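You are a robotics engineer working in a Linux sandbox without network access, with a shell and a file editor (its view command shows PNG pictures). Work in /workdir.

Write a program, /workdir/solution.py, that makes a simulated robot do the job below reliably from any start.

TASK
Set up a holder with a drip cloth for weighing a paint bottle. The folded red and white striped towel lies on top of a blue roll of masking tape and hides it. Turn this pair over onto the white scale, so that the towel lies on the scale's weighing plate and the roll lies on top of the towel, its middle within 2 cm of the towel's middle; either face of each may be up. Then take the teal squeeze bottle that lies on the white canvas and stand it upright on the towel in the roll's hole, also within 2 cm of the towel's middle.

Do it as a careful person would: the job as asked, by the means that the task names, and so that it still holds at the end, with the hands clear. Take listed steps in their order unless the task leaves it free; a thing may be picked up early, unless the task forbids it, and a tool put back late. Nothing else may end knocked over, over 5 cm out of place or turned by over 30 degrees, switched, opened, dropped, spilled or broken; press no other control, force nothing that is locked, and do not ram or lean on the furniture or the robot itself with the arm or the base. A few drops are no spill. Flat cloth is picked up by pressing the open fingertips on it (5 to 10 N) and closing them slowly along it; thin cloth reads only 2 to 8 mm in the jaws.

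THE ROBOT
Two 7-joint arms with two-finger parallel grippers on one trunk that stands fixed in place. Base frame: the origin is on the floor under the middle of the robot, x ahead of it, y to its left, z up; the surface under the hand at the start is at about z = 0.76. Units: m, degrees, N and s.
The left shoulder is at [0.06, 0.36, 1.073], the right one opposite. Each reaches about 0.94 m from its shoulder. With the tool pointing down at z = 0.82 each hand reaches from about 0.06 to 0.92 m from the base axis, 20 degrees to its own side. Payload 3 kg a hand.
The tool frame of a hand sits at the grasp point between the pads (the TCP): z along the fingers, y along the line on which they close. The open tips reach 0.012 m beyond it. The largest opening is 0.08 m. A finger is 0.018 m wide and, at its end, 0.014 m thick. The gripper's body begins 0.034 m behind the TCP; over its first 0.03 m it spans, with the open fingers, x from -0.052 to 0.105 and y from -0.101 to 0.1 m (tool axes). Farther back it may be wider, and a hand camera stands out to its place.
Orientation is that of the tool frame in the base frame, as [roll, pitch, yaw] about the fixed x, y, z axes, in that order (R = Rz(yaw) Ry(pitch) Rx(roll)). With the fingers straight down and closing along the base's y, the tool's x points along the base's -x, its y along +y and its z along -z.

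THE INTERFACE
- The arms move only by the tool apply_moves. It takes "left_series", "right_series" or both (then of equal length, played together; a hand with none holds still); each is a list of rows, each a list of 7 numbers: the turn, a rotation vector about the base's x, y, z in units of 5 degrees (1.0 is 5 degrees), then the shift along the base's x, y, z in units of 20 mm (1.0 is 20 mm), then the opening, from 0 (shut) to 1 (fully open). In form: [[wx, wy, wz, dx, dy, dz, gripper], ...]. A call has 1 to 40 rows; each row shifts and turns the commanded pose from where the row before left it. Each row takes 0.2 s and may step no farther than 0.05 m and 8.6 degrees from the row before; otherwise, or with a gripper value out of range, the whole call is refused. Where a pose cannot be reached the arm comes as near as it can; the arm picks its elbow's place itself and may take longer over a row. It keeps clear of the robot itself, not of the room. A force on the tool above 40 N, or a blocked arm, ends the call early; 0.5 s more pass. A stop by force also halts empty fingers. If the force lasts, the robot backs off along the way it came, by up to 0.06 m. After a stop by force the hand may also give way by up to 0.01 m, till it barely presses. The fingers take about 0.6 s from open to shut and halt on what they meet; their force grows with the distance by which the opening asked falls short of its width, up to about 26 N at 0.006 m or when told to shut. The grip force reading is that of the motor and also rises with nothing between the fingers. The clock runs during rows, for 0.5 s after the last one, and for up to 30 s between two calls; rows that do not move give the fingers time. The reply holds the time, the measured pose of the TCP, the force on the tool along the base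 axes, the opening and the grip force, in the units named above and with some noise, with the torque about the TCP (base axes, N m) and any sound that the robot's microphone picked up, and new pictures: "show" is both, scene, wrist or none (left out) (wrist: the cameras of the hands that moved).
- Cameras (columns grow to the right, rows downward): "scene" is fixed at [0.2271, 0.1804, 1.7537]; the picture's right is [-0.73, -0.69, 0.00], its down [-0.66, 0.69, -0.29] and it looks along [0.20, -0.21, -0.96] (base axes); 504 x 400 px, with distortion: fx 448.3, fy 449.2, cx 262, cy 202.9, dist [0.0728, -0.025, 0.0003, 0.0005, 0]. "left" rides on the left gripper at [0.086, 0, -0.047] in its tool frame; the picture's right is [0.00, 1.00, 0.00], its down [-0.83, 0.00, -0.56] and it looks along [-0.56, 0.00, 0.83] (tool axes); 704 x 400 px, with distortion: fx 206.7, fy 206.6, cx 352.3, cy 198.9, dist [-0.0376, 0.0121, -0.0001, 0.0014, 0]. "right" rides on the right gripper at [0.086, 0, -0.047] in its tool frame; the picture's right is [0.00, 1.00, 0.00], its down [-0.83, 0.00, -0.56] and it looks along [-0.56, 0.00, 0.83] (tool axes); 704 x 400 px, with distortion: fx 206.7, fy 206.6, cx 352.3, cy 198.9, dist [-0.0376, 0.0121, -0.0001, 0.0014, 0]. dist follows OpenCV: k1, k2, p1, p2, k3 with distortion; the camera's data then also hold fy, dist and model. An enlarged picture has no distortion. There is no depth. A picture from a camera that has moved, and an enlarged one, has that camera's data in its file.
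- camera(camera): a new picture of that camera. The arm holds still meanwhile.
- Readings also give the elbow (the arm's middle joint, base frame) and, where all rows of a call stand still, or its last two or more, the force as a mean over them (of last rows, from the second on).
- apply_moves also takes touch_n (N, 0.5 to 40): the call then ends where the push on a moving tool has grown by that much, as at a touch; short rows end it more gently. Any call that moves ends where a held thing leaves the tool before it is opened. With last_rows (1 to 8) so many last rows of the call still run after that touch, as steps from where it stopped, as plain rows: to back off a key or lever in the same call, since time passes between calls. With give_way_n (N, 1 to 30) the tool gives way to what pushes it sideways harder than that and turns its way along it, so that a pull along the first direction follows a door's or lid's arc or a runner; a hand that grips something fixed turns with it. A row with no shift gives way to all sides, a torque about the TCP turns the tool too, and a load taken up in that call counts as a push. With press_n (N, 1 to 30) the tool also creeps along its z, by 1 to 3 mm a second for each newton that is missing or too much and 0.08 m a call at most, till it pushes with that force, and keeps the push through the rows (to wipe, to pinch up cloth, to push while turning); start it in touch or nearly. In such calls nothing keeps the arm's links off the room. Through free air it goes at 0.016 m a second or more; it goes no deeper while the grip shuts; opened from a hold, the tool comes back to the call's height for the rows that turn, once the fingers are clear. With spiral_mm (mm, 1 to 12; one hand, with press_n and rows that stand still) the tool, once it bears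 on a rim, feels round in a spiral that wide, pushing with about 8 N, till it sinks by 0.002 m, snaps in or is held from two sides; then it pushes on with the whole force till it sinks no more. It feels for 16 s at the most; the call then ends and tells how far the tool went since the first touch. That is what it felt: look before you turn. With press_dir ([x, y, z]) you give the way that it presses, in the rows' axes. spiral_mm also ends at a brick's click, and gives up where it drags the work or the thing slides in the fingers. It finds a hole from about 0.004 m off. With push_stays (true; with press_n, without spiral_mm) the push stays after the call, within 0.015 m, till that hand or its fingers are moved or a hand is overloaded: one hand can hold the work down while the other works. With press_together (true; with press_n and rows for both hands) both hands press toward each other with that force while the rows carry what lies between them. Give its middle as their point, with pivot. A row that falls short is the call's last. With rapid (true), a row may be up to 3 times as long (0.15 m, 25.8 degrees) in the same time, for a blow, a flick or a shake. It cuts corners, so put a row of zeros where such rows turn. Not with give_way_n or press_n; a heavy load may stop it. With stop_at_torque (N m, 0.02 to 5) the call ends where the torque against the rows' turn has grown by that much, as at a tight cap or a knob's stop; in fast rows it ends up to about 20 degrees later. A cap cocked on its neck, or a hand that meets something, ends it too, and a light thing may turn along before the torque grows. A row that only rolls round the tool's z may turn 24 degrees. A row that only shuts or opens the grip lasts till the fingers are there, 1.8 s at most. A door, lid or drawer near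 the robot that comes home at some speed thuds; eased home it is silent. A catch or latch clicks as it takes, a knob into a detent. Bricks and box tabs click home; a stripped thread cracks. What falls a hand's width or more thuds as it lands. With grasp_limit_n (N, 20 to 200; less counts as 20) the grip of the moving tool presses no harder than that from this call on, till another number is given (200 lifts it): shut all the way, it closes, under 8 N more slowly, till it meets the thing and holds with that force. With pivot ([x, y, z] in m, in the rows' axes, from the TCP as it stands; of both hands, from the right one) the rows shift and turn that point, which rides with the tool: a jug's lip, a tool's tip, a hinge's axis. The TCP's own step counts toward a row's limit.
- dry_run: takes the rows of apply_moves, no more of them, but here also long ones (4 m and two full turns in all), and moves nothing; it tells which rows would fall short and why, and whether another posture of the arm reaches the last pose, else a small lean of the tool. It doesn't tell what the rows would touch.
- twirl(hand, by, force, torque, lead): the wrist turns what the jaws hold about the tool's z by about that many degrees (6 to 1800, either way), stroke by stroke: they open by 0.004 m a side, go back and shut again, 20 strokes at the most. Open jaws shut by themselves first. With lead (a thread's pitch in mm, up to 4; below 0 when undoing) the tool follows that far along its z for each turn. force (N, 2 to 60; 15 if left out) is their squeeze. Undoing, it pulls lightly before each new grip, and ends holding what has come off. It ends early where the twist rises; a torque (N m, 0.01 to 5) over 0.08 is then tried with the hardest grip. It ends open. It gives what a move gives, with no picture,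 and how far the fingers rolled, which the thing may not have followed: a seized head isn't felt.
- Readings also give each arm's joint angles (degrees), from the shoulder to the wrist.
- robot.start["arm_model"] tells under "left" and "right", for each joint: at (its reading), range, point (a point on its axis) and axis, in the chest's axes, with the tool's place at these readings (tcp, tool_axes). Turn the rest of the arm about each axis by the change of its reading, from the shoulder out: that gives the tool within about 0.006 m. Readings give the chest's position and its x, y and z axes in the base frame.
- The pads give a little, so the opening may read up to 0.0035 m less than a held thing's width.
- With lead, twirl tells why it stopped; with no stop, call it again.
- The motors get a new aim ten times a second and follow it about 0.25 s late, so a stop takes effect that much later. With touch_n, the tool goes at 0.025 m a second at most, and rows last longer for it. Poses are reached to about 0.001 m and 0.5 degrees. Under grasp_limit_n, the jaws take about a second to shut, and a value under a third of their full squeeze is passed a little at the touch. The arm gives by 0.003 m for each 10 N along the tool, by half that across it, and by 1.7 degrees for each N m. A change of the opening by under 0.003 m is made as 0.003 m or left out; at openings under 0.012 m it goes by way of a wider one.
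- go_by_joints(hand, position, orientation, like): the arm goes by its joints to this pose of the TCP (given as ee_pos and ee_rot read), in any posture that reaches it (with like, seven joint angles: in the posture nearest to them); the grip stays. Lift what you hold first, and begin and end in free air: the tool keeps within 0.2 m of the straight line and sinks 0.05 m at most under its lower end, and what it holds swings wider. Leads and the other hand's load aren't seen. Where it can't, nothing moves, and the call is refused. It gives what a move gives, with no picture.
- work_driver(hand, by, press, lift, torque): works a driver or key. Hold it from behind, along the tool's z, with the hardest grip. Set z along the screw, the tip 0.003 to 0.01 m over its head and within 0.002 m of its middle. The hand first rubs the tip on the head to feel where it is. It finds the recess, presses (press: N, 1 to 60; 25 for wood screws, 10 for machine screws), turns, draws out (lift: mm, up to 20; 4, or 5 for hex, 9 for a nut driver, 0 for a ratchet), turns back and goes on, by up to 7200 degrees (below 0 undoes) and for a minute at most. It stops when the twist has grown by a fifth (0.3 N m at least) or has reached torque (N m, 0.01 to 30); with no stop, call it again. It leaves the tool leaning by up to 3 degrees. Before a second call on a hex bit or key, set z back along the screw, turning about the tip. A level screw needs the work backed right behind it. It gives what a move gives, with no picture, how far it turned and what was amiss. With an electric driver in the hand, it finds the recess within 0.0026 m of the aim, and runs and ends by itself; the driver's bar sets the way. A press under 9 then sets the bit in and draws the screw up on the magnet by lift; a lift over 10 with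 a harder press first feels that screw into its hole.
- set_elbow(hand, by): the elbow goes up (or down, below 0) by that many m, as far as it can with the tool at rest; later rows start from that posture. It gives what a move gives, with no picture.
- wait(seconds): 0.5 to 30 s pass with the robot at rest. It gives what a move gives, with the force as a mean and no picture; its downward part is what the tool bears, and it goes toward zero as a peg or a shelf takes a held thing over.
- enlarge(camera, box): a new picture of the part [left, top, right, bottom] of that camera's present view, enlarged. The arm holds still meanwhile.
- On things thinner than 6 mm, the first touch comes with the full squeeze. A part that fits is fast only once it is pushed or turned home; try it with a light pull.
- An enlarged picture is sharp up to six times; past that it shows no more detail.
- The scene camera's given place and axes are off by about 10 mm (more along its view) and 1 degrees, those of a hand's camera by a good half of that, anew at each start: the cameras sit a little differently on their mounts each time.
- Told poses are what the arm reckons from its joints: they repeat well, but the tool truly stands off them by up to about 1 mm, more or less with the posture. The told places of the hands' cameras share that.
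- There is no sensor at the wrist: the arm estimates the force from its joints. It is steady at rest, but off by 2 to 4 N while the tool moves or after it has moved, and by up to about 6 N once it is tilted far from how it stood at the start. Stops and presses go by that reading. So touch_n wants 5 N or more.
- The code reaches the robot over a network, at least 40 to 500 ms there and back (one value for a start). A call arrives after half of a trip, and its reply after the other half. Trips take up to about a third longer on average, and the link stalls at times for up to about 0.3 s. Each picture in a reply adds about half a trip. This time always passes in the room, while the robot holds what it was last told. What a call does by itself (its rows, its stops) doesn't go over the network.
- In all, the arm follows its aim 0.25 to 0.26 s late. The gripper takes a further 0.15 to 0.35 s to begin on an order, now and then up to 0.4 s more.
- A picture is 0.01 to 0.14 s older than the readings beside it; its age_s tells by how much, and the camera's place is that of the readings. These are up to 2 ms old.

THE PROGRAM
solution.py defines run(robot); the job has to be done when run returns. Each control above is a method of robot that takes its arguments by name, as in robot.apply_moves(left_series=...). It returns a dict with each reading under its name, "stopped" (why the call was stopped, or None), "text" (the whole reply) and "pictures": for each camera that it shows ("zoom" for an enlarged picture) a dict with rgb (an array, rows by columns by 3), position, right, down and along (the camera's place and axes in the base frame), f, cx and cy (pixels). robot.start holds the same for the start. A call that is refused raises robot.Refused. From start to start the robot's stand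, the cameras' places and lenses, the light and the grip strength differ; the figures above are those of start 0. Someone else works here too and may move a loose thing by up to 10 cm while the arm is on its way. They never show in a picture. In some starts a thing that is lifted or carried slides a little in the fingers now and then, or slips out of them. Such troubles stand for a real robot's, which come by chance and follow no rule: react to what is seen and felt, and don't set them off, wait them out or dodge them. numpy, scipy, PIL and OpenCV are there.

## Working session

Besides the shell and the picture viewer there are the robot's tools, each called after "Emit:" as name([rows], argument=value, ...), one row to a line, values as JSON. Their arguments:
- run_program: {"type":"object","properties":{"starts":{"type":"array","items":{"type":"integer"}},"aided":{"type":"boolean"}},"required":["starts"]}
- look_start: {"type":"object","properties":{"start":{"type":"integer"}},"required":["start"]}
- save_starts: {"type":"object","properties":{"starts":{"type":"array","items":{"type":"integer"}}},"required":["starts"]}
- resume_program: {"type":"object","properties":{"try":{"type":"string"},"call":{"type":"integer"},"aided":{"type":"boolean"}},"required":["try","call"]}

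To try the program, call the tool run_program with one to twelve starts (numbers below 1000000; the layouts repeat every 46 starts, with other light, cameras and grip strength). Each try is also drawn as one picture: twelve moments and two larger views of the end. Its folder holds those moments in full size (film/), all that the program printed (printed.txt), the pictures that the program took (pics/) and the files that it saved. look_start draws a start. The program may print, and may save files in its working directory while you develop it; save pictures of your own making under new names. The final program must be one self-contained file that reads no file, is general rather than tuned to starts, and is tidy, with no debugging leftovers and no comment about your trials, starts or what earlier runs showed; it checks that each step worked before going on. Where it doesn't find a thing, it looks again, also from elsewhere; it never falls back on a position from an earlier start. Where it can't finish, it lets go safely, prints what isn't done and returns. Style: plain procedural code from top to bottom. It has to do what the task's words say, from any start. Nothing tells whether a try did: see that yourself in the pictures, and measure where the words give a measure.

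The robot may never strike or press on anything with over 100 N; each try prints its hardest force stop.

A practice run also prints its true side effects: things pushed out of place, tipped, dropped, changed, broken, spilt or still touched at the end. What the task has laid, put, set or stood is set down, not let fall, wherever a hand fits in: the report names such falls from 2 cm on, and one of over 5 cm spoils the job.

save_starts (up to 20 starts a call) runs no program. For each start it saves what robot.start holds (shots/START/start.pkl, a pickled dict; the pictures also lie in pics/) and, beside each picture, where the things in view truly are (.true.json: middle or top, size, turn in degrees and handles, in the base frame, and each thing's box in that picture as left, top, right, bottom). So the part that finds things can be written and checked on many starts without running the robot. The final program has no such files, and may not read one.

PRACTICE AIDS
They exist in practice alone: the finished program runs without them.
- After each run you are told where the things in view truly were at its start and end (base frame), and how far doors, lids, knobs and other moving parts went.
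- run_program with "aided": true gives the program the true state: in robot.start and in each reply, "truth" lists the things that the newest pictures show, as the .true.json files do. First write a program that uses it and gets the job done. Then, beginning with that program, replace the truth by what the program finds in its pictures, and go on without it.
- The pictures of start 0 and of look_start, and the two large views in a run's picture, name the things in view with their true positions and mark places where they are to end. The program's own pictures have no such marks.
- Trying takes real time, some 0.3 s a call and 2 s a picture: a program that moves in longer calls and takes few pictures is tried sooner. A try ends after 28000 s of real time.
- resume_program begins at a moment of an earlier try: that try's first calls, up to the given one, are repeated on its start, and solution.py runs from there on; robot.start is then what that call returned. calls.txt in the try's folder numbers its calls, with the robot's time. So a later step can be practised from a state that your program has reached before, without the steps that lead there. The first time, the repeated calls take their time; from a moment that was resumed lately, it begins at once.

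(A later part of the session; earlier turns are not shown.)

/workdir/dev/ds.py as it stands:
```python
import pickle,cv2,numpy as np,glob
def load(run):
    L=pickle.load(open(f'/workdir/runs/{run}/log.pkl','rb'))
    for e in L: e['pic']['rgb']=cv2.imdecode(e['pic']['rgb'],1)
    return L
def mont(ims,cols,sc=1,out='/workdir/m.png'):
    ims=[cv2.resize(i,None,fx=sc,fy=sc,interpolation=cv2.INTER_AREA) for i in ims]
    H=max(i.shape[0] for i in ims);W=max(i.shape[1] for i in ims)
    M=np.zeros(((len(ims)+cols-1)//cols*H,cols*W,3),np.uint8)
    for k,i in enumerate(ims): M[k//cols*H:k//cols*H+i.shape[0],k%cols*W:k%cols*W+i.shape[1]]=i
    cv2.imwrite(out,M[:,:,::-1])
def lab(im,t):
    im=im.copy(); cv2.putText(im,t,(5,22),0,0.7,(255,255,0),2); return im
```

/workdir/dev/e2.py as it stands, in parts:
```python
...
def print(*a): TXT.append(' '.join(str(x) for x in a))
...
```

View /workdir/m.png

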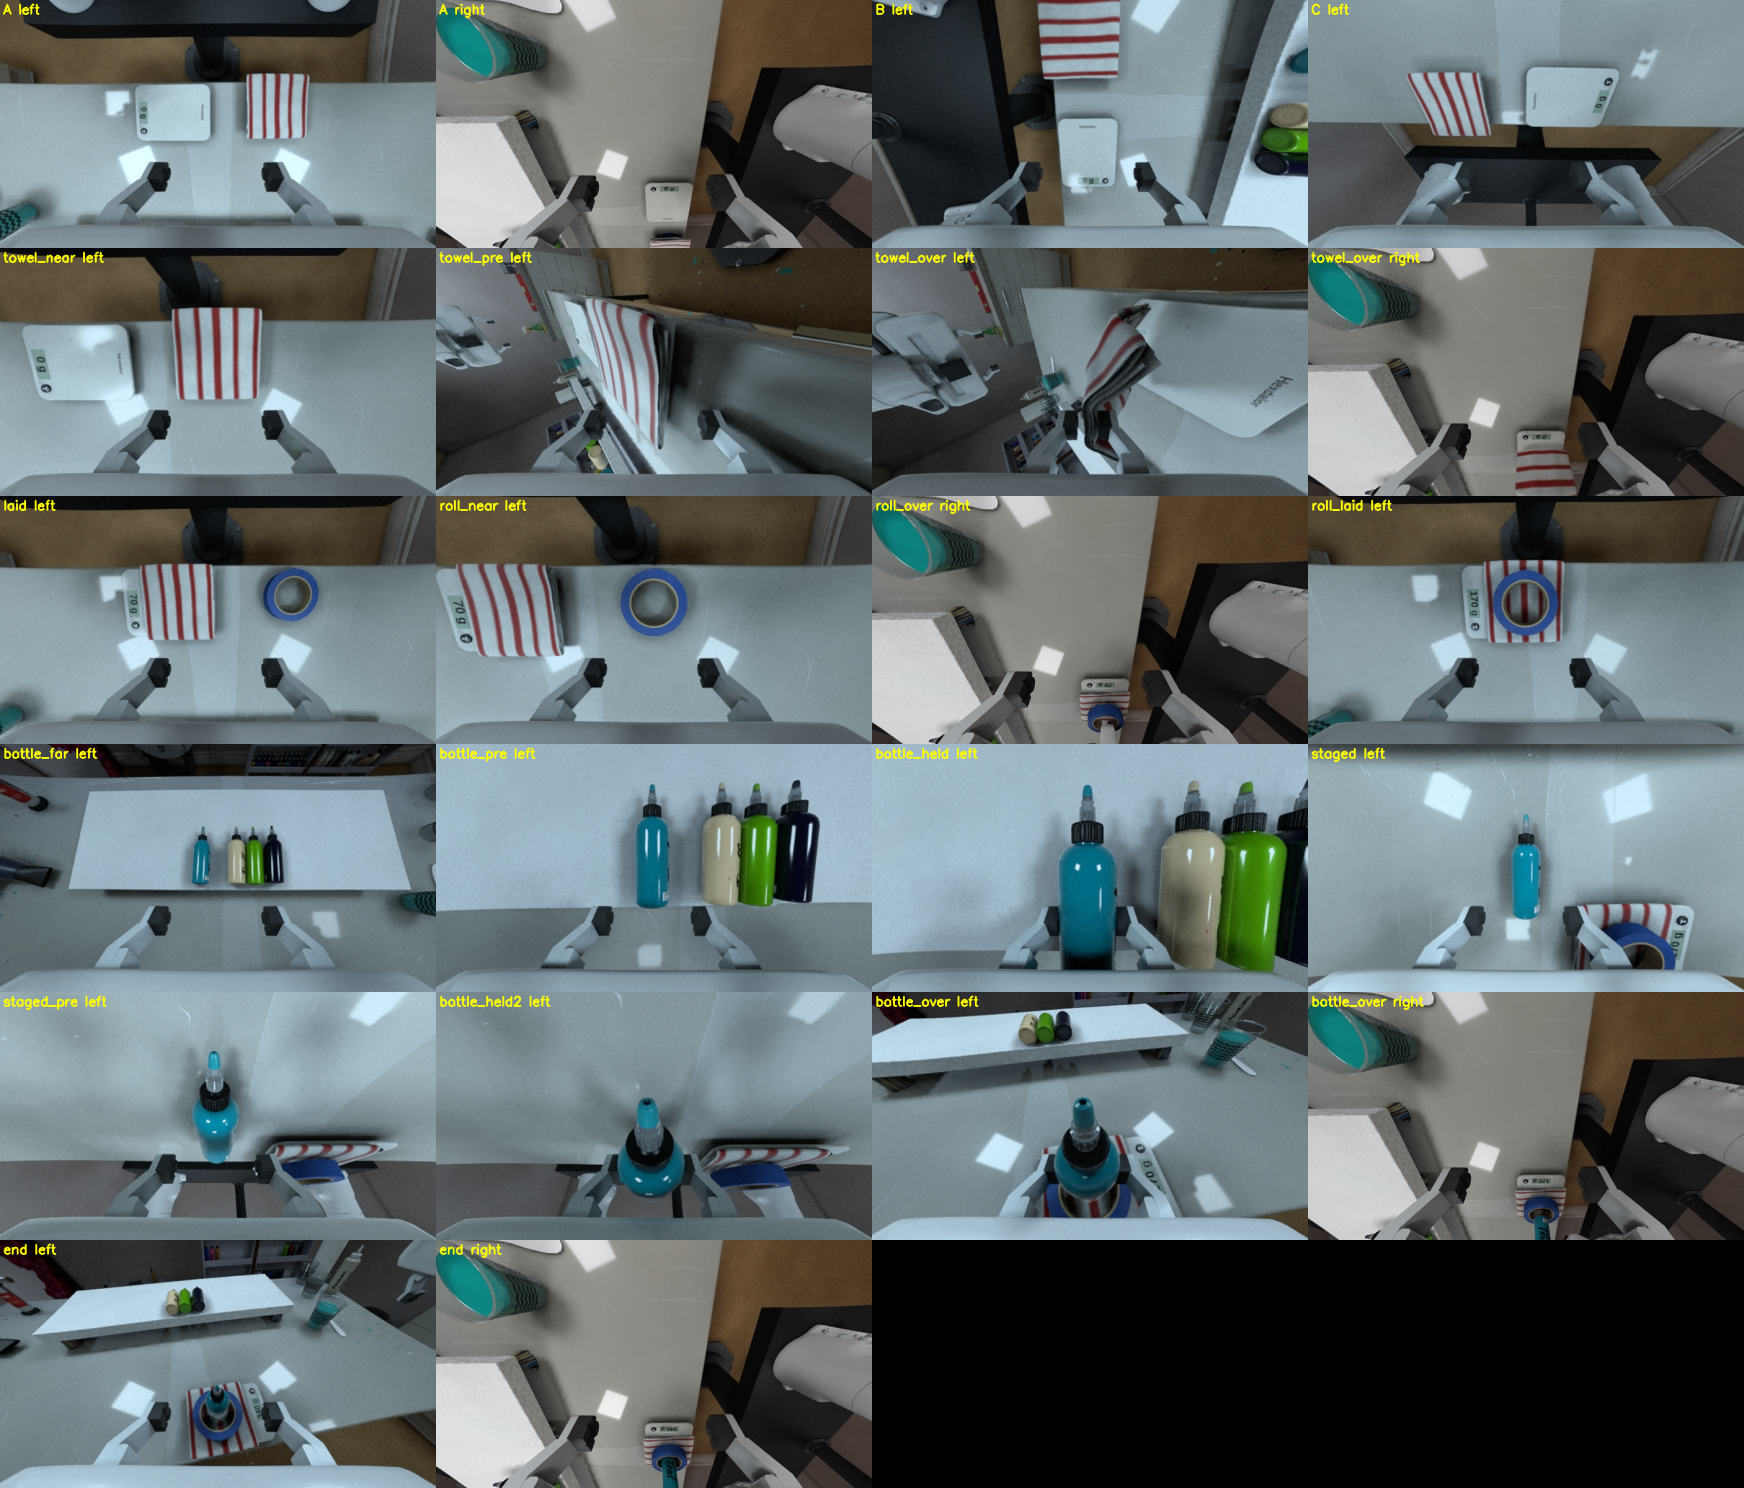

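```bash
cd /workdir; cat > dev/vis.py <<'E'
import numpy as np, cv2
from scipy.optimize import least_squares
from scipy.spatial.transform import Rotation
TABLE=0.76
def unit(v):
    v=np.asarray(v,float); return v/np.linalg.norm(v,axis=-1,keepdims=True)
def turn(axis,deg): return Rotation.from_rotvec(unit(axis)*np.radians(deg)).as_matrix()
X,Y,Z=np.eye(3)
def make_view(pic,mount=None):
    axes=np.column_stack([pic['right'],pic['down'],pic['along']]); at=np.array(pic['position'],float)
    if mount is not None:
        at=at+axes@mount[:3]; axes=axes@turn(Z,mount[3])
    K=np.array([[pic['f'],0,pic['cx']],[0,pic.get('fy',pic['f']),pic['cy']],[0,0,1.]])
    rgb=cv2.GaussianBlur(pic['rgb'].astype(np.float32),(0,0),0.7)
    hi=rgb.max(2); lo=rgb.min(2)
    grey=(hi-lo<0.3*hi)&(hi<245)&(hi>np.percentile(hi,45))
    white=np.median(rgb[grey],axis=0)
    return dict(at=at,axes=axes,K=K,dist=np.array(pic.get('dist',np.zeros(5)),float),rgb=rgb/white)
def flat(view,px):
    return cv2.undistortPoints(np.asarray(px,float).reshape(-1,1,2),view['K'],view['dist']).reshape(-1,2)
def rays(view,px):
    n=flat(view,px); return unit(np.column_stack([n,np.ones(len(n))])@view['axes'].T)
def project(view,P):
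    c=(np.asarray(P,float)-view['at'])@view['axes']
    z=np.maximum(c[...,2],1e-6); x,y=np.clip(c[...,0]/z,-9,9),np.clip(c[...,1]/z,-9,9)
    k1,k2,p1,p2,k3=view['dist']; r=x*x+y*y; s=1+r*(k1+r*(k2+r*k3))
    u=x*s+2*p1*x*y+p2*(r+2*x*x); v=y*s+p1*(r+2*y*y)+2*p2*x*y
    K=view['K']; return np.stack([K[0,0]*u+K[0,2],K[1,1]*v+K[1,2]],-1)
def on_level(view,px,z):
    d=rays(view,px); return view['at']+d*((z-view['at'][2])/np.minimum(d[:,2:],-1e-3))
def pads(view):
    g=view['rgb'].mean(2); out=[]
    for side,x0 in ((1,215),(-1,385)):
        w=cv2.resize(g[235:325,x0:x0+105],None,fx=4,fy=4,interpolation=cv2.INTER_CUBIC)
        dark=np.percentile(w,3); back=np.median(w[:100])
        n,lab,st,_=cv2.connectedComponentsWithStats((w<dark+0.45*(back-dark)).astype(np.uint8))
        k=1+np.argmax(st[1:,4]); v,u=np.nonzero(lab==k)
        tip=v<v.min()+120; u,v=u[tip],v[tip]
        i=np.argmax(side*u); j=np.argmin(v)
        px=np.array([[u[i],v[i]],[u[j],v[j]]],float)/4+[x0-0.375,235-0.375]
        f=flat(view,px); out.append((f[0,0],f[1,1]))
    return out
def mount_from(view,gap,C=(0.0975,0.0305,0.0921)):
    (ul,vl),(ur,vr)=pads(view)
    depth=gap/(ur-ul); dz=C[0]-depth
    return np.array([-(ul+ur)/2*depth, C[1]-(vl+vr)/2*(C[2]-dz), dz, -np.degrees((vr-vl)/(ur-ul+0.1))])
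def colour(view,name):
    r,g,b=np.moveaxis(view['rgb'],2,0); hi=view['rgb'].max(2)+0.03
    if name=='red': m=(r-np.maximum(g,b)>0.3*hi)&(g-b<0.2*(r-b))
    if name=='blue': m=(b-r>0.3*hi)&(b-g>0.45*(b-r))
    if name=='teal': m=(np.minimum(g,b)-r>0.35*hi)&(abs(b-g)<0.35*(np.maximum(g,b)-r))
    return cv2.morphologyEx(m.astype(np.uint8),cv2.MORPH_OPEN,np.ones((2,2),np.uint8),anchor=(0,0)) if False else cv2.medianBlur(m.astype(np.uint8),3)
E
python3 -c "
import sys; sys.path.insert(0,'dev')
from ds import *
from vis import *
np.set_printoptions(precision=4,suppress=True)
ims=[]
for s in [0,1,3,5,6,7,8,10]:
    L=load('012_start%d'%s)
    for e in L:
        if e['tag'] in('A','laid','roll_near') and e['cam']=='left':
            v=make_view(e['pic']); print(s,e['tag'],mount_from(v,e['gap'])*[1000,1000,1000,1])
    if s in (0,5,7):
      for e in L:
        if (e['tag'],e['cam']) in[('roll_laid','left'),('bottle_far','left'),('bottle_over','right'),('staged_pre','left')]:
            v=make_view(e['pic']); im=np.clip(v['rgb']*170,0,255).astype(np.uint8)
            for n,c in (('red',(255,0,255)),('blue',(0,0,255)),('teal',(0,255,0))): im[colour(v,n)>0]=c
            ims.append(im)
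mont(ims,4,0.55)
"
```

```text
0 A [ 4.6154 -4.6336 -3.6627 -0.5268]
0 laid [ 4.677  -4.4535 -3.6483 -0.4492]
0 roll_near [ 4.677  -4.569  -3.6483 -0.6031]
1 A [-2.6367 -2.7373  2.5345  0.1262]
1 laid [-2.6504 -2.7717  2.2375  0.0916]
1 roll_near [-2.6498 -2.7936  2.236   0.0607]
3 A [-4.3746 -1.2785  1.7892  0.0252]
3 laid [-4.2175 -1.3524  1.4404  0.0865]
3 roll_near [-4.2172 -1.3024  1.436   0.153 ]
5 A [ 0.2922  1.3072 -3.5233 -0.3371]
5 laid [ 0.2975  1.3266 -3.5334 -0.299 ]
5 roll_near [ 0.3561  1.292  -3.6801 -0.2446]
6 A [  2.2389  -1.959  -13.9357   0.0298]
6 laid [  2.3792  -2.0547 -14.2748   0.0355]
6 roll_near [  2.3792  -2.123  -14.2748  -0.0515]
7 A [ 4.3061 -5.4324 -2.0669 -0.1319]
7 laid [ 4.416  -5.308  -1.7688  0.1679]
7 roll_near [ 4.4838 -5.4245 -1.9206  0.085 ]
8 A [ -0.557    1.9617 -10.7215   0.5572]
8 laid [ -0.425    1.9167 -10.9089   0.5526]
8 roll_near [ -0.4941   1.9647 -10.7185   0.5594]
10 A [ 6.037  -0.6798  3.6875 -0.5987]
10 laid [ 6.0516 -0.6404  3.4879 -0.4576]
10 roll_near [ 6.114  -0.7319  3.3663 -0.6789]
```

View /workdir/m.png

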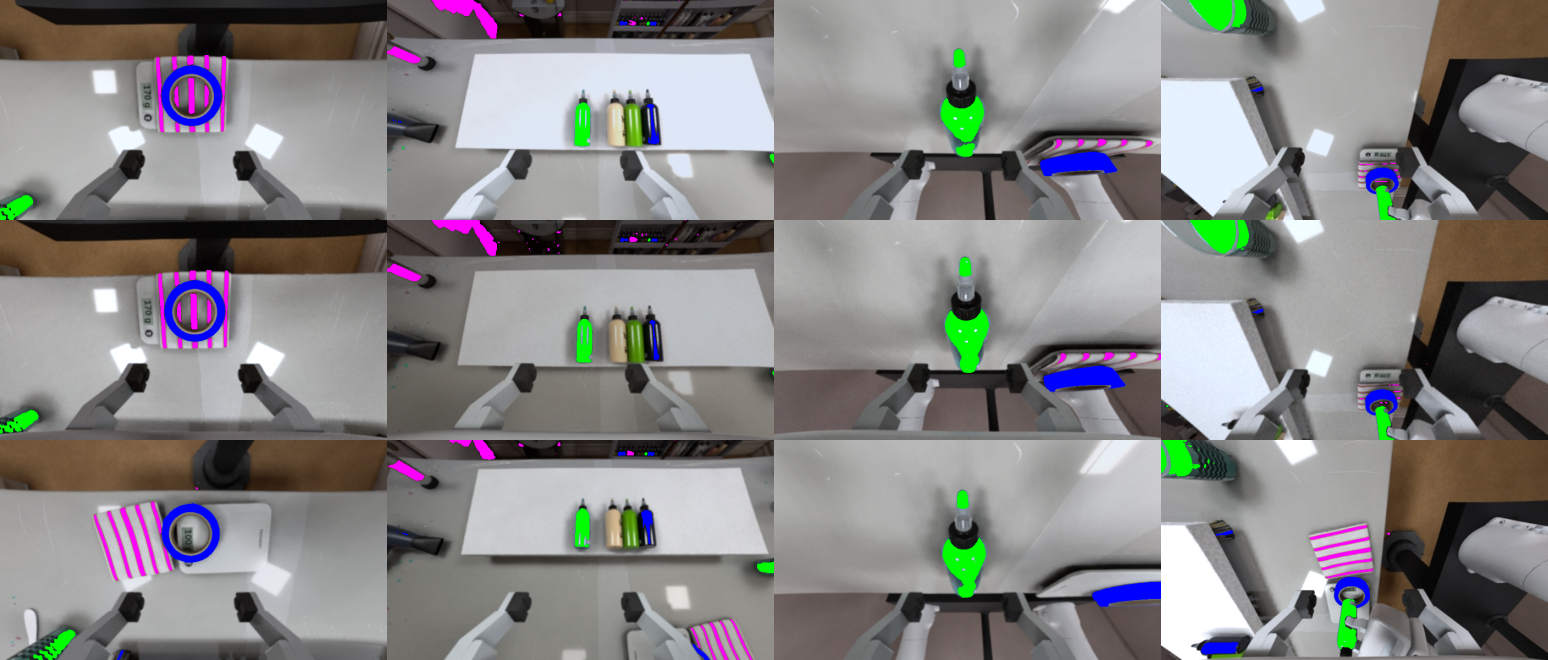

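```bash
cd /workdir; ls; ls dev; cat dev/base.py; cat dev/e2.py
```

```text
dev
m.png
mont.py
pics
runs
shots
solution.py
start0
tab.py
base.py
ds.py
e1.py
e2.py
vis.py
import numpy as np, cv2, pickle
from scipy.spatial.transform import Rotation as Rot
np.set_printoptions(precision=4,suppress=True,linewidth=160)
S={}
def unit(v):
    v=np.asarray(v,float); return v/np.linalg.norm(v)
def upd(r):
    S['r']=r; return r
def pose(h):
    r=S['r']; return np.array(r[h+'_ee_pos']),Rot.from_euler('xyz',r[h+'_ee_rot'],degrees=True).as_matrix()
def rot(ax,deg): return Rot.from_rotvec(unit(ax)*np.radians(deg)).as_matrix()
DOWN=np.diag([-1.,1,-1])
def ori(yaw=0,tilt=0,side=0):
    # tilt>0: fingers point forward
    return rot([0,0,1],yaw)@rot([0,1,0],-tilt)@rot([1,0,0],side)@DOWN
def rows(p0,R0,p1,R1,g,step=0.035,ang=7):
    w=Rot.from_matrix(R1@R0.T).as_rotvec(degrees=True); d=np.asarray(p1)-p0
    n=int(max(1,np.ceil(np.linalg.norm(d)/step),np.ceil(np.linalg.norm(w)/ang)))
    return [[*map(float,w/n/5),*map(float,d/n/0.02),float(g)]]*n
def move(robot,h,p=None,R=None,g=None,step=0.035,ang=7,hold=0,**k):
    p0,R0=pose(h)
    if p is None:p=p0
    if R is None:R=R0
    if g is None:g=S.get(h+'g',1.0)
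    S[h+'g']=g
    rw=rows(p0,R0,p,R,g,step,ang)+[[0,0,0,0,0,0,float(g)]]*hold
    while rw:
        r=upd(robot.apply_moves(**{h+'_series':rw[:40]},**k)); rw=rw[40:]
        if r['stopped']: break
    p1,R1=pose(h)
    if S.get('v',h)==h or r['stopped']: print(h,'t=%.1f'%r['clock'],'at',p1,'err',np.round((p1-p)*1000,1),'%.1f deg'%np.degrees(Rot.from_matrix(R1@R.T).magnitude()),'F',r[h+'_wrist_force'],'gap',r[h+'_finger_gap'],r[h+'_grip_force'],'q',r[h+'_joint angles'],r['stopped'])
    return r
def truth(r):
    t=r['truth']
    if isinstance(t,dict): t=t.get('things',t)
    return {x['name']:x for x in t}
def move2(robot,pl,Rl,gl,pr,Rr,gr,step=0.035,ang=7,hold=0,**k):
    (a,A),(b,B)=pose('left'),pose('right')
    n=max(len(rows(a,A,pl,Rl,gl,step,ang)),len(rows(b,B,pr,Rr,gr,step,ang)))
    def rw(p0,R0,p1,R1,g):
        w=Rot.from_matrix(R1@R0.T).as_rotvec(degrees=True); d=np.asarray(p1)-p0
        return [[*map(float,w/n/5),*map(float,d/n/0.02),float(g)]]*n+[[0,0,0,0,0,0,float(g)]]*hold
    S['leftg']=gl;S['rightg']=gr
    r=upd(robot.apply_moves(left_series=rw(a,A,pl,Rl,gl),right_series=rw(b,B,pr,Rr,gr),**k))
    rep(r); return r
def rep(r):
    print('t=%.1f'%r['clock'],'L',r['left_ee_pos'],r['left_wrist_force'],'R',r['right_ee_pos'],r['right_wrist_force'],r['stopped'])
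def tt(r,*names):
    T=truth(r)
    for n in names:
        t=T.get(n); print('   ',n,t and (t['centre'],t['yaw'],t['tilt'],t['foot_top_z']))
import builtins
LOG=[];TXT=[]
def print(*a): TXT.append(' '.join(str(x) for x in a))
def snap(robot,tag,cams=('left',)):
    out={}
    for c in cams:
        r=robot.camera(camera=c); T=truth(r); out.update(T)
        p=dict(r['pictures'][c]); p['rgb']=cv2.imencode('.png',p['rgb'])[1]
        LOG.append(dict(tag=tag,cam=c,pic=p,pose=pose(c) if c!='scene' else None,gap=S['r'].get(c+'_finger_gap'),truth=T))
    for n,t in out.items():
        if n in ('folded tea towel','masking tape','teal paint bottle','white paint scale'): print('  T',tag,n,t['centre'],t['yaw'],t['tilt'])
    S.setdefault('T',{}).update(out)
    return S['T']
def run(robot):
    try: run1(robot)
    finally:
        pickle.dump(LOG,open('log.pkl','wb')); open('log.txt','w').write('\n'.join(TXT))
def run1(robot):
    upd(robot.start); S['v']='left'; S['T']=truth(robot.start)
    for n,t in S['T'].items():
        if n in ('folded tea towel','masking tape','teal paint bottle','white paint scale'): print('  T start',n,t['centre'],t['yaw'],t['tilt'])
    move2(robot,[0.47,0.05,1.02],ori(0,-30),1,[0.46,-0.42,1.0],ori(90,-10),1,hold=1)
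    T=snap(robot,'A',('left','right'))
    move(robot,'left',[0.42,0.03,1.0],ori(-90,-20),hold=1); snap(robot,'B')
    move(robot,'left',[0.45,0.03,1.0],ori(-179,0),hold=1); snap(robot,'C')
    move(robot,'left',[0.45,0.1,1.0],ori(-90,0))
    c=np.array(T['folded tea towel']['centre'])
    move(robot,'left',[c[0]+0.05,c[1],0.93],ori(0,-25),hold=1); T=snap(robot,'towel_near')
    s=50; sr=np.radians(s); a,b=np.array([0,-np.sin(sr),-np.cos(sr)]),np.array([0,np.cos(sr),-np.sin(sr)])
    for k in range(3):
        c=np.array(T['folded tea towel']['centre']); yw=(T['folded tea towel']['yaw']+45)%90-45; Y=rot([0,0,1],yw)
        R=ori(yw,0,-s)
        tcp=np.array([c[0],c[1],0.785])+Y@(np.array([0,0.079,0])-b*0.04+a*0.0055)
        move(robot,'left',tcp+Y@[0,0.035,0.07],R)
        move(robot,'left',tcp+Y@[0,0.035,0.0],R,hold=1); T=snap(robot,'towel_pre')
        if np.linalg.norm(T['folded tea towel']['centre']-c)<0.004: break
        move(robot,'left',tcp+Y@[0,0.035,0.1],R)
    r=move(robot,'left',tcp,R,step=0.01)
    r=upd(robot.apply_moves(left_series=[[0,0,0,0,0,0,float(g)] for g in list(np.linspace(1,0,8))+[0,0]]))
    S['leftg']=0
    p=pose('left')[0]
    r=move(robot,'left',[p[0],p[1]-0.01,0.87],R,step=0.015)
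    r=move(robot,'left',[p[0],p[1]-0.03,0.945],R,step=0.015)
    P=np.array(T['white paint scale pan']['top'])
    r=move(robot,'left',[P[0],P[1]-0.03,0.945],ori(0,0,-50),step=0.02); T=snap(robot,'towel_over',('left','right')); P=np.array(T['white paint scale pan']['top'])
    path=[(-0.033,0.922,50),(-0.003,0.914,50),(0.027,0.893,50),(0.052,0.860,45),(0.065,0.824,40)]
    for dy,z,s in path:
        r=move(robot,'left',[P[0],P[1]+dy,z],ori(0,0,-s),step=0.008)
    r=move(robot,'left',g=0.5,hold=3)
    r=move(robot,'left',[P[0],P[1]+0.092,0.82],ori(0,0,-32),step=0.005,ang=2)
    r=move(robot,'left',[P[0]+0.02,P[1]+0.12,0.9],ori(0,0))
    r=move(robot,'left',[P[0]+0.05,P[1]+0.09,0.97],ori(0,-25),g=1,hold=1); T=snap(robot,'laid',('left','right'))
    m=np.array(T['masking tape']['centre'])
    r=move(robot,'left',[m[0]+0.05,m[1],0.91],ori(0,-25),hold=1); T=snap(robot,'roll_near')
    for k in range(3):
        m=np.array(T['masking tape']['centre'])
        move(robot,'left',[m[0],m[1]+0.047,0.83],ori(0,0),g=0.7,hold=1); T=snap(robot,'roll_pre')
        if np.linalg.norm(T['masking tape']['centre']-m)<0.004: break
    move(robot,'left',[m[0],m[1]+0.047,0.776],step=0.015)
    move(robot,'left',g=0,hold=2); move(robot,'left',[m[0],m[1]+0.047,0.824],step=0.015); T=snap(robot,'roll_held')
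    t=np.array(T['folded tea towel']['centre'])
    r=move(robot,'left',[t[0],t[1]+0.047,0.824],step=0.025,hold=1); T=snap(robot,'roll_over',('left','right'));  t=np.array(T['folded tea towel']['centre'])
    r=move(robot,'left',[t[0],t[1]+0.047,0.815],step=0.01)
    r=move(robot,'left',[t[0],t[1]+0.047,0.805],step=0.001,touch_n=5)
    r=move(robot,'left',g=0.5,hold=3); r=move(robot,'left',[t[0],t[1]+0.047,0.87])
    r=move(robot,'left',[t[0]+0.05,t[1],0.95],ori(0,-25),g=1,hold=1); T=snap(robot,'roll_laid',('left','right'))
    move(robot,'left',[0.6,0.1,1.05],ori(-90,0)); move(robot,'left',[0.72,0.1,1.08],ori(-180,-45),hold=1); T=snap(robot,'bottle_far')
    for k in range(3):
        B=np.array(T['teal paint bottle']['centre']); yw=T['teal paint bottle']['yaw']+90; Y=rot([0,0,1],yw)
        R=ori(180+yw,-30 if B[0]<0.89 else -50); G=B+Y@[-0.012,0,0.001]
        r=move(robot,'left',G+[-0.04,0,0.07],R,g=0.85,hold=1); T=snap(robot,'bottle_pre')
        if np.linalg.norm(T['teal paint bottle']['centre']-B)<0.004: break
    r=move(robot,'left',G,R,step=0.015)
    r=move(robot,'left',g=0,hold=2)
    r=move(robot,'left',G+[-0.01,0,0.015],R,step=0.01); T=snap(robot,'bottle_held')
    st=np.array([c[0]+0.13,0.12,0.885]); R=rot([0,0,1],-yw)@R
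    r=move(robot,'left',st+[0.06,0,0],R,step=0.025)
    r=move(robot,'left',st-[0,0,0.095],R,step=0.02)
    r=move(robot,'left',st-[0,0,0.11],R,step=0.001,touch_n=5)
    r=move(robot,'left',g=0.85,hold=3)
    r=move(robot,'left',st+[0.0,0,0.0],ori(180,-25),hold=1); T=snap(robot,'staged')
    b=np.array(T['teal paint bottle']['centre']); yw=T['teal paint bottle']['yaw']+90; Y=rot([0,0,1],yw)
    r=move(robot,'left',b+Y@[0.025,0,0.05],ori(180+yw,20),hold=1); T=snap(robot,'staged_pre')
    r=move(robot,'left',b+Y@[0.014,0,0.003],ori(180+yw,20),step=0.015)
    r=move(robot,'left',g=0,hold=2)
    r=move(robot,'left',b+[0.014,0,0.04],ori(180+yw,20),step=0.015); T=snap(robot,'bottle_held2')
    r=move(robot,'left',b+[0.014,0,0.08],ori(175,-25),step=0.02,ang=5)
    r=move(robot,'left',b+[0.014,0,0.125],ori(170,-70),step=0.02,ang=5)
    r=move(robot,'left',[t[0],t[1],0.907],ori(170,-70),step=0.02,hold=1); T=snap(robot,'bottle_over',('left','right'))
    r=move(robot,'left',[t[0],t[1],0.878],step=0.01)
    r=move(robot,'left',[t[0],t[1],0.86],step=0.001,touch_n=5)
    r=move(robot,'left',g=1,hold=4)
    p,R=pose('left')
    r=move(robot,'left',p-R[:,2]*0.05+[0,0,0.01],step=0.01)
    r=move(robot,'left',p-R[:,2]*0.06+[0,0,0.12],hold=1); T=snap(robot,'end',('left','right'))
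```

```bash
cd /workdir; cat dev/vis.py; cat dev/ds.py; cat mont.py; ls runs | tail -30
```

```text
import numpy as np, cv2
from scipy.optimize import least_squares
from scipy.spatial.transform import Rotation
TABLE=0.76
def unit(v):
    v=np.asarray(v,float); return v/np.linalg.norm(v,axis=-1,keepdims=True)
def turn(axis,deg): return Rotation.from_rotvec(unit(axis)*np.radians(deg)).as_matrix()
X,Y,Z=np.eye(3)
def make_view(pic,mount=None):
    axes=np.column_stack([pic['right'],pic['down'],pic['along']]); at=np.array(pic['position'],float)
    if mount is not None:
        at=at+axes@mount[:3]; axes=axes@turn(Z,mount[3])
    K=np.array([[pic['f'],0,pic['cx']],[0,pic.get('fy',pic['f']),pic['cy']],[0,0,1.]])
    rgb=cv2.GaussianBlur(pic['rgb'].astype(np.float32),(0,0),0.7)
    hi=rgb.max(2); lo=rgb.min(2)
    grey=(hi-lo<0.3*hi)&(hi<245)&(hi>np.percentile(hi,45))
    white=np.median(rgb[grey],axis=0)
    return dict(at=at,axes=axes,K=K,dist=np.array(pic.get('dist',np.zeros(5)),float),rgb=rgb/white)
def flat(view,px):
    return cv2.undistortPoints(np.asarray(px,float).reshape(-1,1,2),view['K'],view['dist']).reshape(-1,2)
def rays(view,px):
    n=flat(view,px); return unit(np.column_stack([n,np.ones(len(n))])@view['axes'].T)
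def project(view,P):
    c=(np.asarray(P,float)-view['at'])@view['axes']
    z=np.maximum(c[...,2],1e-6); x,y=np.clip(c[...,0]/z,-9,9),np.clip(c[...,1]/z,-9,9)
    k1,k2,p1,p2,k3=view['dist']; r=x*x+y*y; s=1+r*(k1+r*(k2+r*k3))
    u=x*s+2*p1*x*y+p2*(r+2*x*x); v=y*s+p1*(r+2*y*y)+2*p2*x*y
    K=view['K']; return np.stack([K[0,0]*u+K[0,2],K[1,1]*v+K[1,2]],-1)
def on_level(view,px,z):
    d=rays(view,px); return view['at']+d*((z-view['at'][2])/np.minimum(d[:,2:],-1e-3))
def pads(view):
    g=view['rgb'].mean(2); out=[]
    for side,x0 in ((1,215),(-1,385)):
        w=cv2.resize(g[235:325,x0:x0+105],None,fx=4,fy=4,interpolation=cv2.INTER_CUBIC)
        dark=np.percentile(w,3); back=np.median(w[:100])
        n,lab,st,_=cv2.connectedComponentsWithStats((w<dark+0.45*(back-dark)).astype(np.uint8))
        k=1+np.argmax(st[1:,4]); v,u=np.nonzero(lab==k)
        tip=v<v.min()+120; u,v=u[tip],v[tip]
        i=np.argmax(side*u); j=np.argmin(v)
        px=np.array([[u[i],v[i]],[u[j],v[j]]],float)/4+[x0-0.375,235-0.375]
        f=flat(view,px); out.append((f[0,0],f[1,1]))
    return out
def mount_from(view,gap,C=(0.0975,0.0305,0.0921)):
    (ul,vl),(ur,vr)=pads(view)
    depth=gap/(ur-ul); dz=C[0]-depth
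    return np.array([-(ul+ur)/2*depth, C[1]-(vl+vr)/2*(C[2]-dz), dz, -np.degrees((vr-vl)/(ur-ul+0.1))])
def colour(view,name):
    r,g,b=np.moveaxis(view['rgb'],2,0); hi=view['rgb'].max(2)+0.03
    if name=='red': m=(r-np.maximum(g,b)>0.3*hi)&(g-b<0.2*(r-b))
    if name=='blue': m=(b-r>0.3*hi)&(b-g>0.45*(b-r))
    if name=='teal': m=(np.minimum(g,b)-r>0.35*hi)&(abs(b-g)<0.35*(np.maximum(g,b)-r))
    return cv2.morphologyEx(m.astype(np.uint8),cv2.MORPH_OPEN,np.ones((2,2),np.uint8),anchor=(0,0)) if False else cv2.medianBlur(m.astype(np.uint8),3)
import pickle,cv2,numpy as np,glob
def load(run):
    L=pickle.load(open(f'/workdir/runs/{run}/log.pkl','rb'))
    for e in L: e['pic']['rgb']=cv2.imdecode(e['pic']['rgb'],1)
    return L
def mont(ims,cols,sc=1,out='/workdir/m.png'):
    ims=[cv2.resize(i,None,fx=sc,fy=sc,interpolation=cv2.INTER_AREA) for i in ims]
    H=max(i.shape[0] for i in ims);W=max(i.shape[1] for i in ims)
    M=np.zeros(((len(ims)+cols-1)//cols*H,cols*W,3),np.uint8)
    for k,i in enumerate(ims): M[k//cols*H:k//cols*H+i.shape[0],k%cols*W:k%cols*W+i.shape[1]]=i
    cv2.imwrite(out,M[:,:,::-1])
def lab(im,t):
    im=im.copy(); cv2.putText(im,t,(5,22),0,0.7,(255,255,0),2); return im
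import sys,cv2,numpy as np
# usage: mont.py out cols scale files...
out,cols,sc=sys.argv[1],int(sys.argv[2]),float(sys.argv[3])
import os
ims=[cv2.imread(f) for f in sys.argv[4:]]
if os.environ.get("FLIP"): ims=[np.ascontiguousarray(i[::-1,::-1]) for i in ims]
ims=[cv2.resize(i,None,fx=sc,fy=sc,interpolation=cv2.INTER_AREA if sc<1 else cv2.INTER_CUBIC) for i in ims]
H=max(i.shape[0] for i in ims);W=max(i.shape[1] for i in ims)
rows=(len(ims)+cols-1)//cols
M=np.zeros((rows*H,cols*W,3),np.uint8)
for k,(i,f) in enumerate(zip(ims,sys.argv[4:])):
    cv2.putText(i,'/'.join(f.split('/')[-3:]).replace('/pics','')[-34:-4],(4,13),0,0.42,(0,255,255),1)
    M[k//cols*H:k//cols*H+i.shape[0],k%cols*W:k%cols*W+i.shape[1]]=i
cv2.imwrite(out,M)
003_start4
004_start4
005_start13
006_start4
007_start4
008_start4
009_start4
009_start9
010_start4
011_start2
012_start0
012_start1
012_start10
012_start3
012_start5
012_start6
012_start7
012_start8
```

```bash
cd /workdir/dev; cat > t1.py <<'E'
from ds import *
L=load('012_start0')
ims=[lab(e['pic']['rgb'],e['tag']+' '+e['cam']) for e in L]
print(len(ims)); 
mont(ims[:15],3,0.75)
print({k:(v if k!='rgb' else v.shape) for k,v in L[0]['pic'].items()})
print(L[0]['truth'].keys()); print(L[0]['truth']['white paint scale'])
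E
python3 t1.py
```

```text
27
{'position': array([0.4191, 0.0502, 1.1028]), 'right': array([-2.3e-03,  1.0e+00,  3.0e-04]), 'down': array([0.9972, 0.0023, 0.0753]), 'along': array([ 7.520e-02,  5.000e-04, -9.972e-01]), 'f': 206.7, 'cx': 352.3, 'cy': 198.9, 'fy': 206.6, 'dist': array([-0.0376,  0.0121, -0.0001,  0.0014,  0.    ]), 'model': 'radial', 'age_s': 0.04, 'rgb': (400, 704, 3)}
dict_keys(['folded tea towel', 'white paint scale pan', 'teal paint bottle', 'paint cup', 'white paint scale tare button', 'white paint scale', 'cream paint bottle', 'green paint bottle', 'stand cup', 'dark blue paint bottle', 'teal paint bottle cap', 'cream paint bottle cap', 'green paint bottle cap', 'paint stirrer', 'teal paint bottle nozzle', 'cream paint bottle nozzle'])
{'name': 'white paint scale', 'centre': [0.365, -0.12, 0.769], 'size': [0.15, 0.2, 0.018], 'yaw': 0.0, 'tilt': 0, 'foot_top_z': [0.76, 0.778]}
```

View /workdir/m.png

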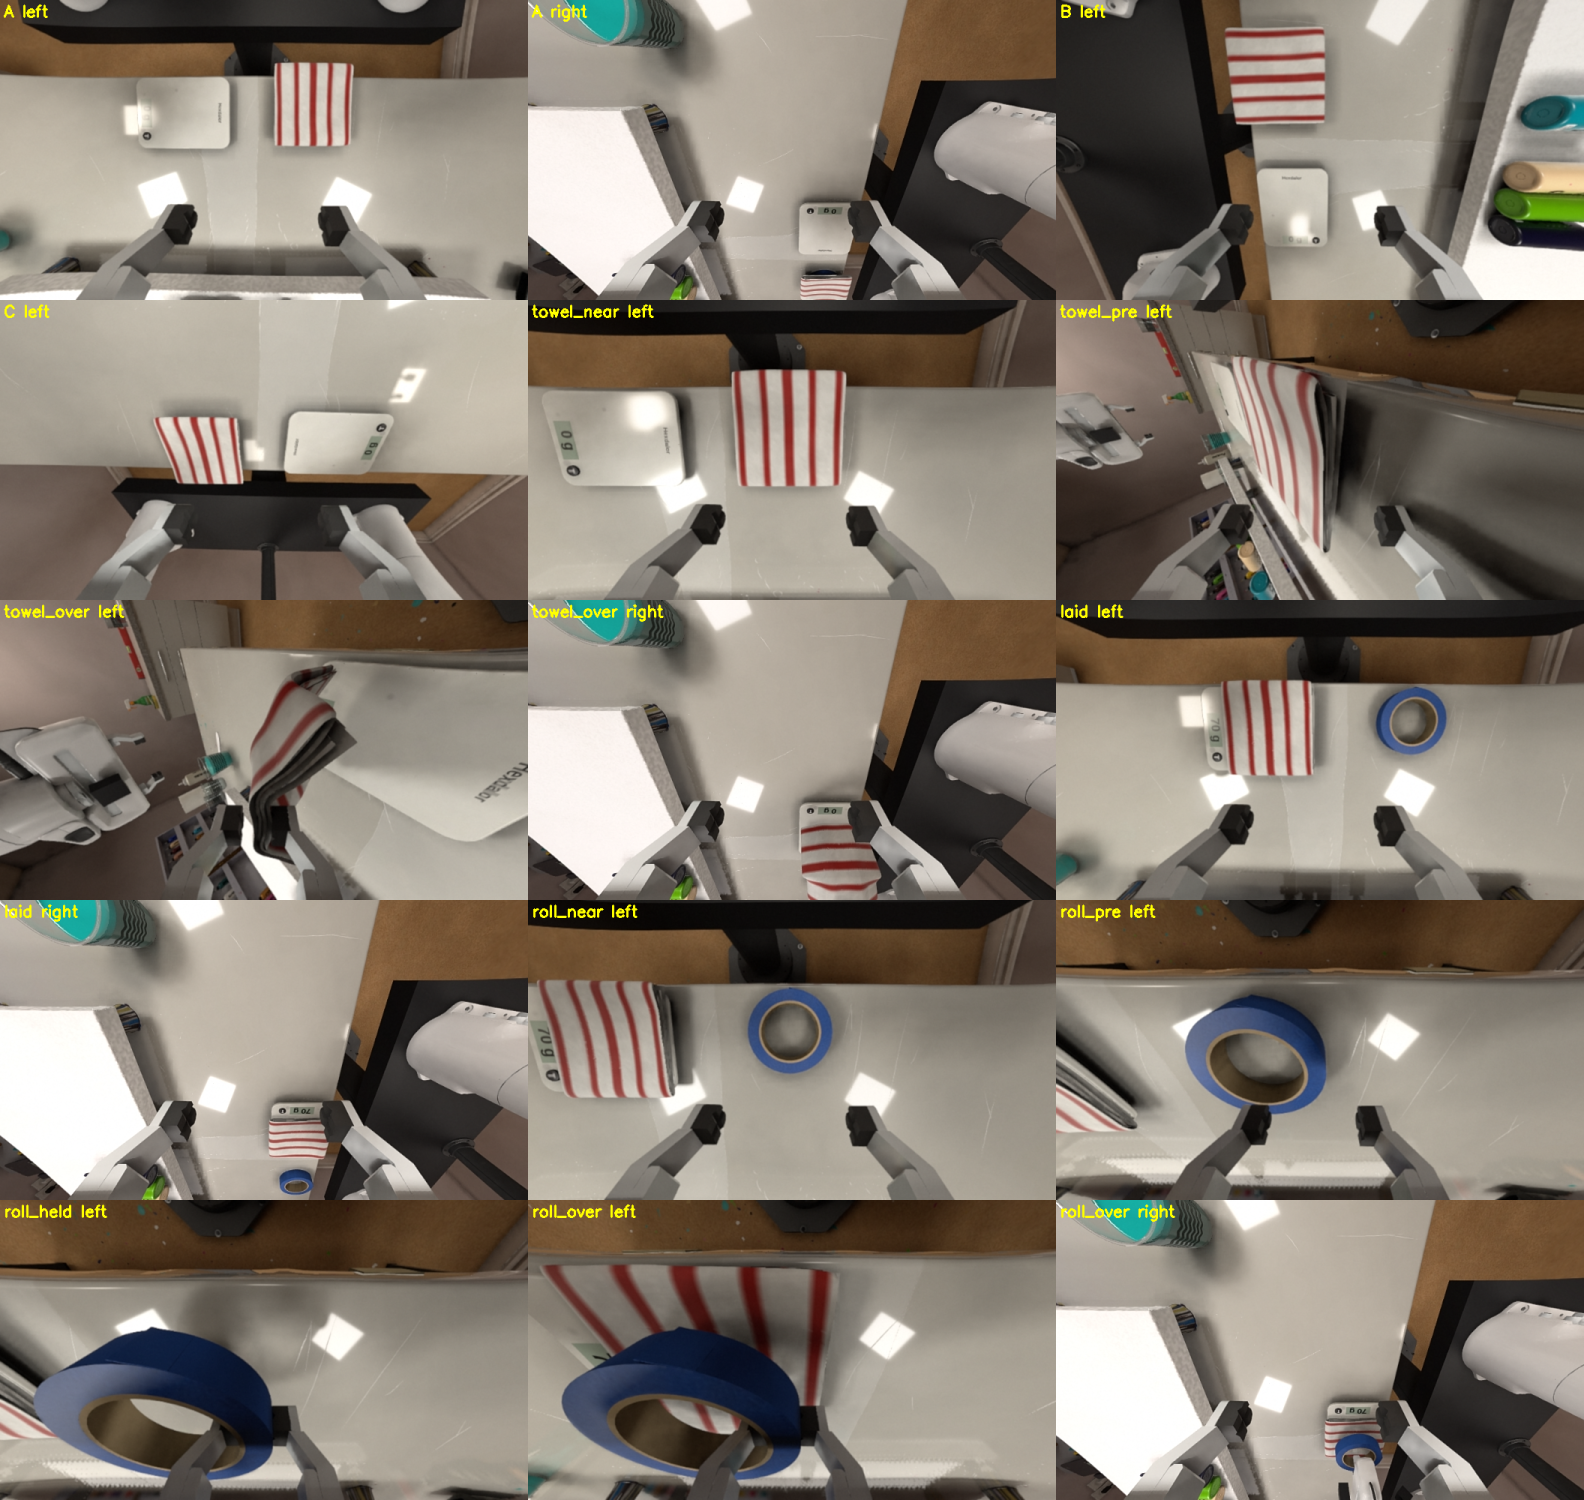

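```bash
cd /workdir/dev; cat > t1.py <<'E'
from ds import *
L=load('012_start0')
ims=[lab(e['pic']['rgb'],e['tag']+' '+e['cam']) for e in L]
mont(ims[15:],3,0.75)
E
python3 t1.py
```

```text
(no output)
```

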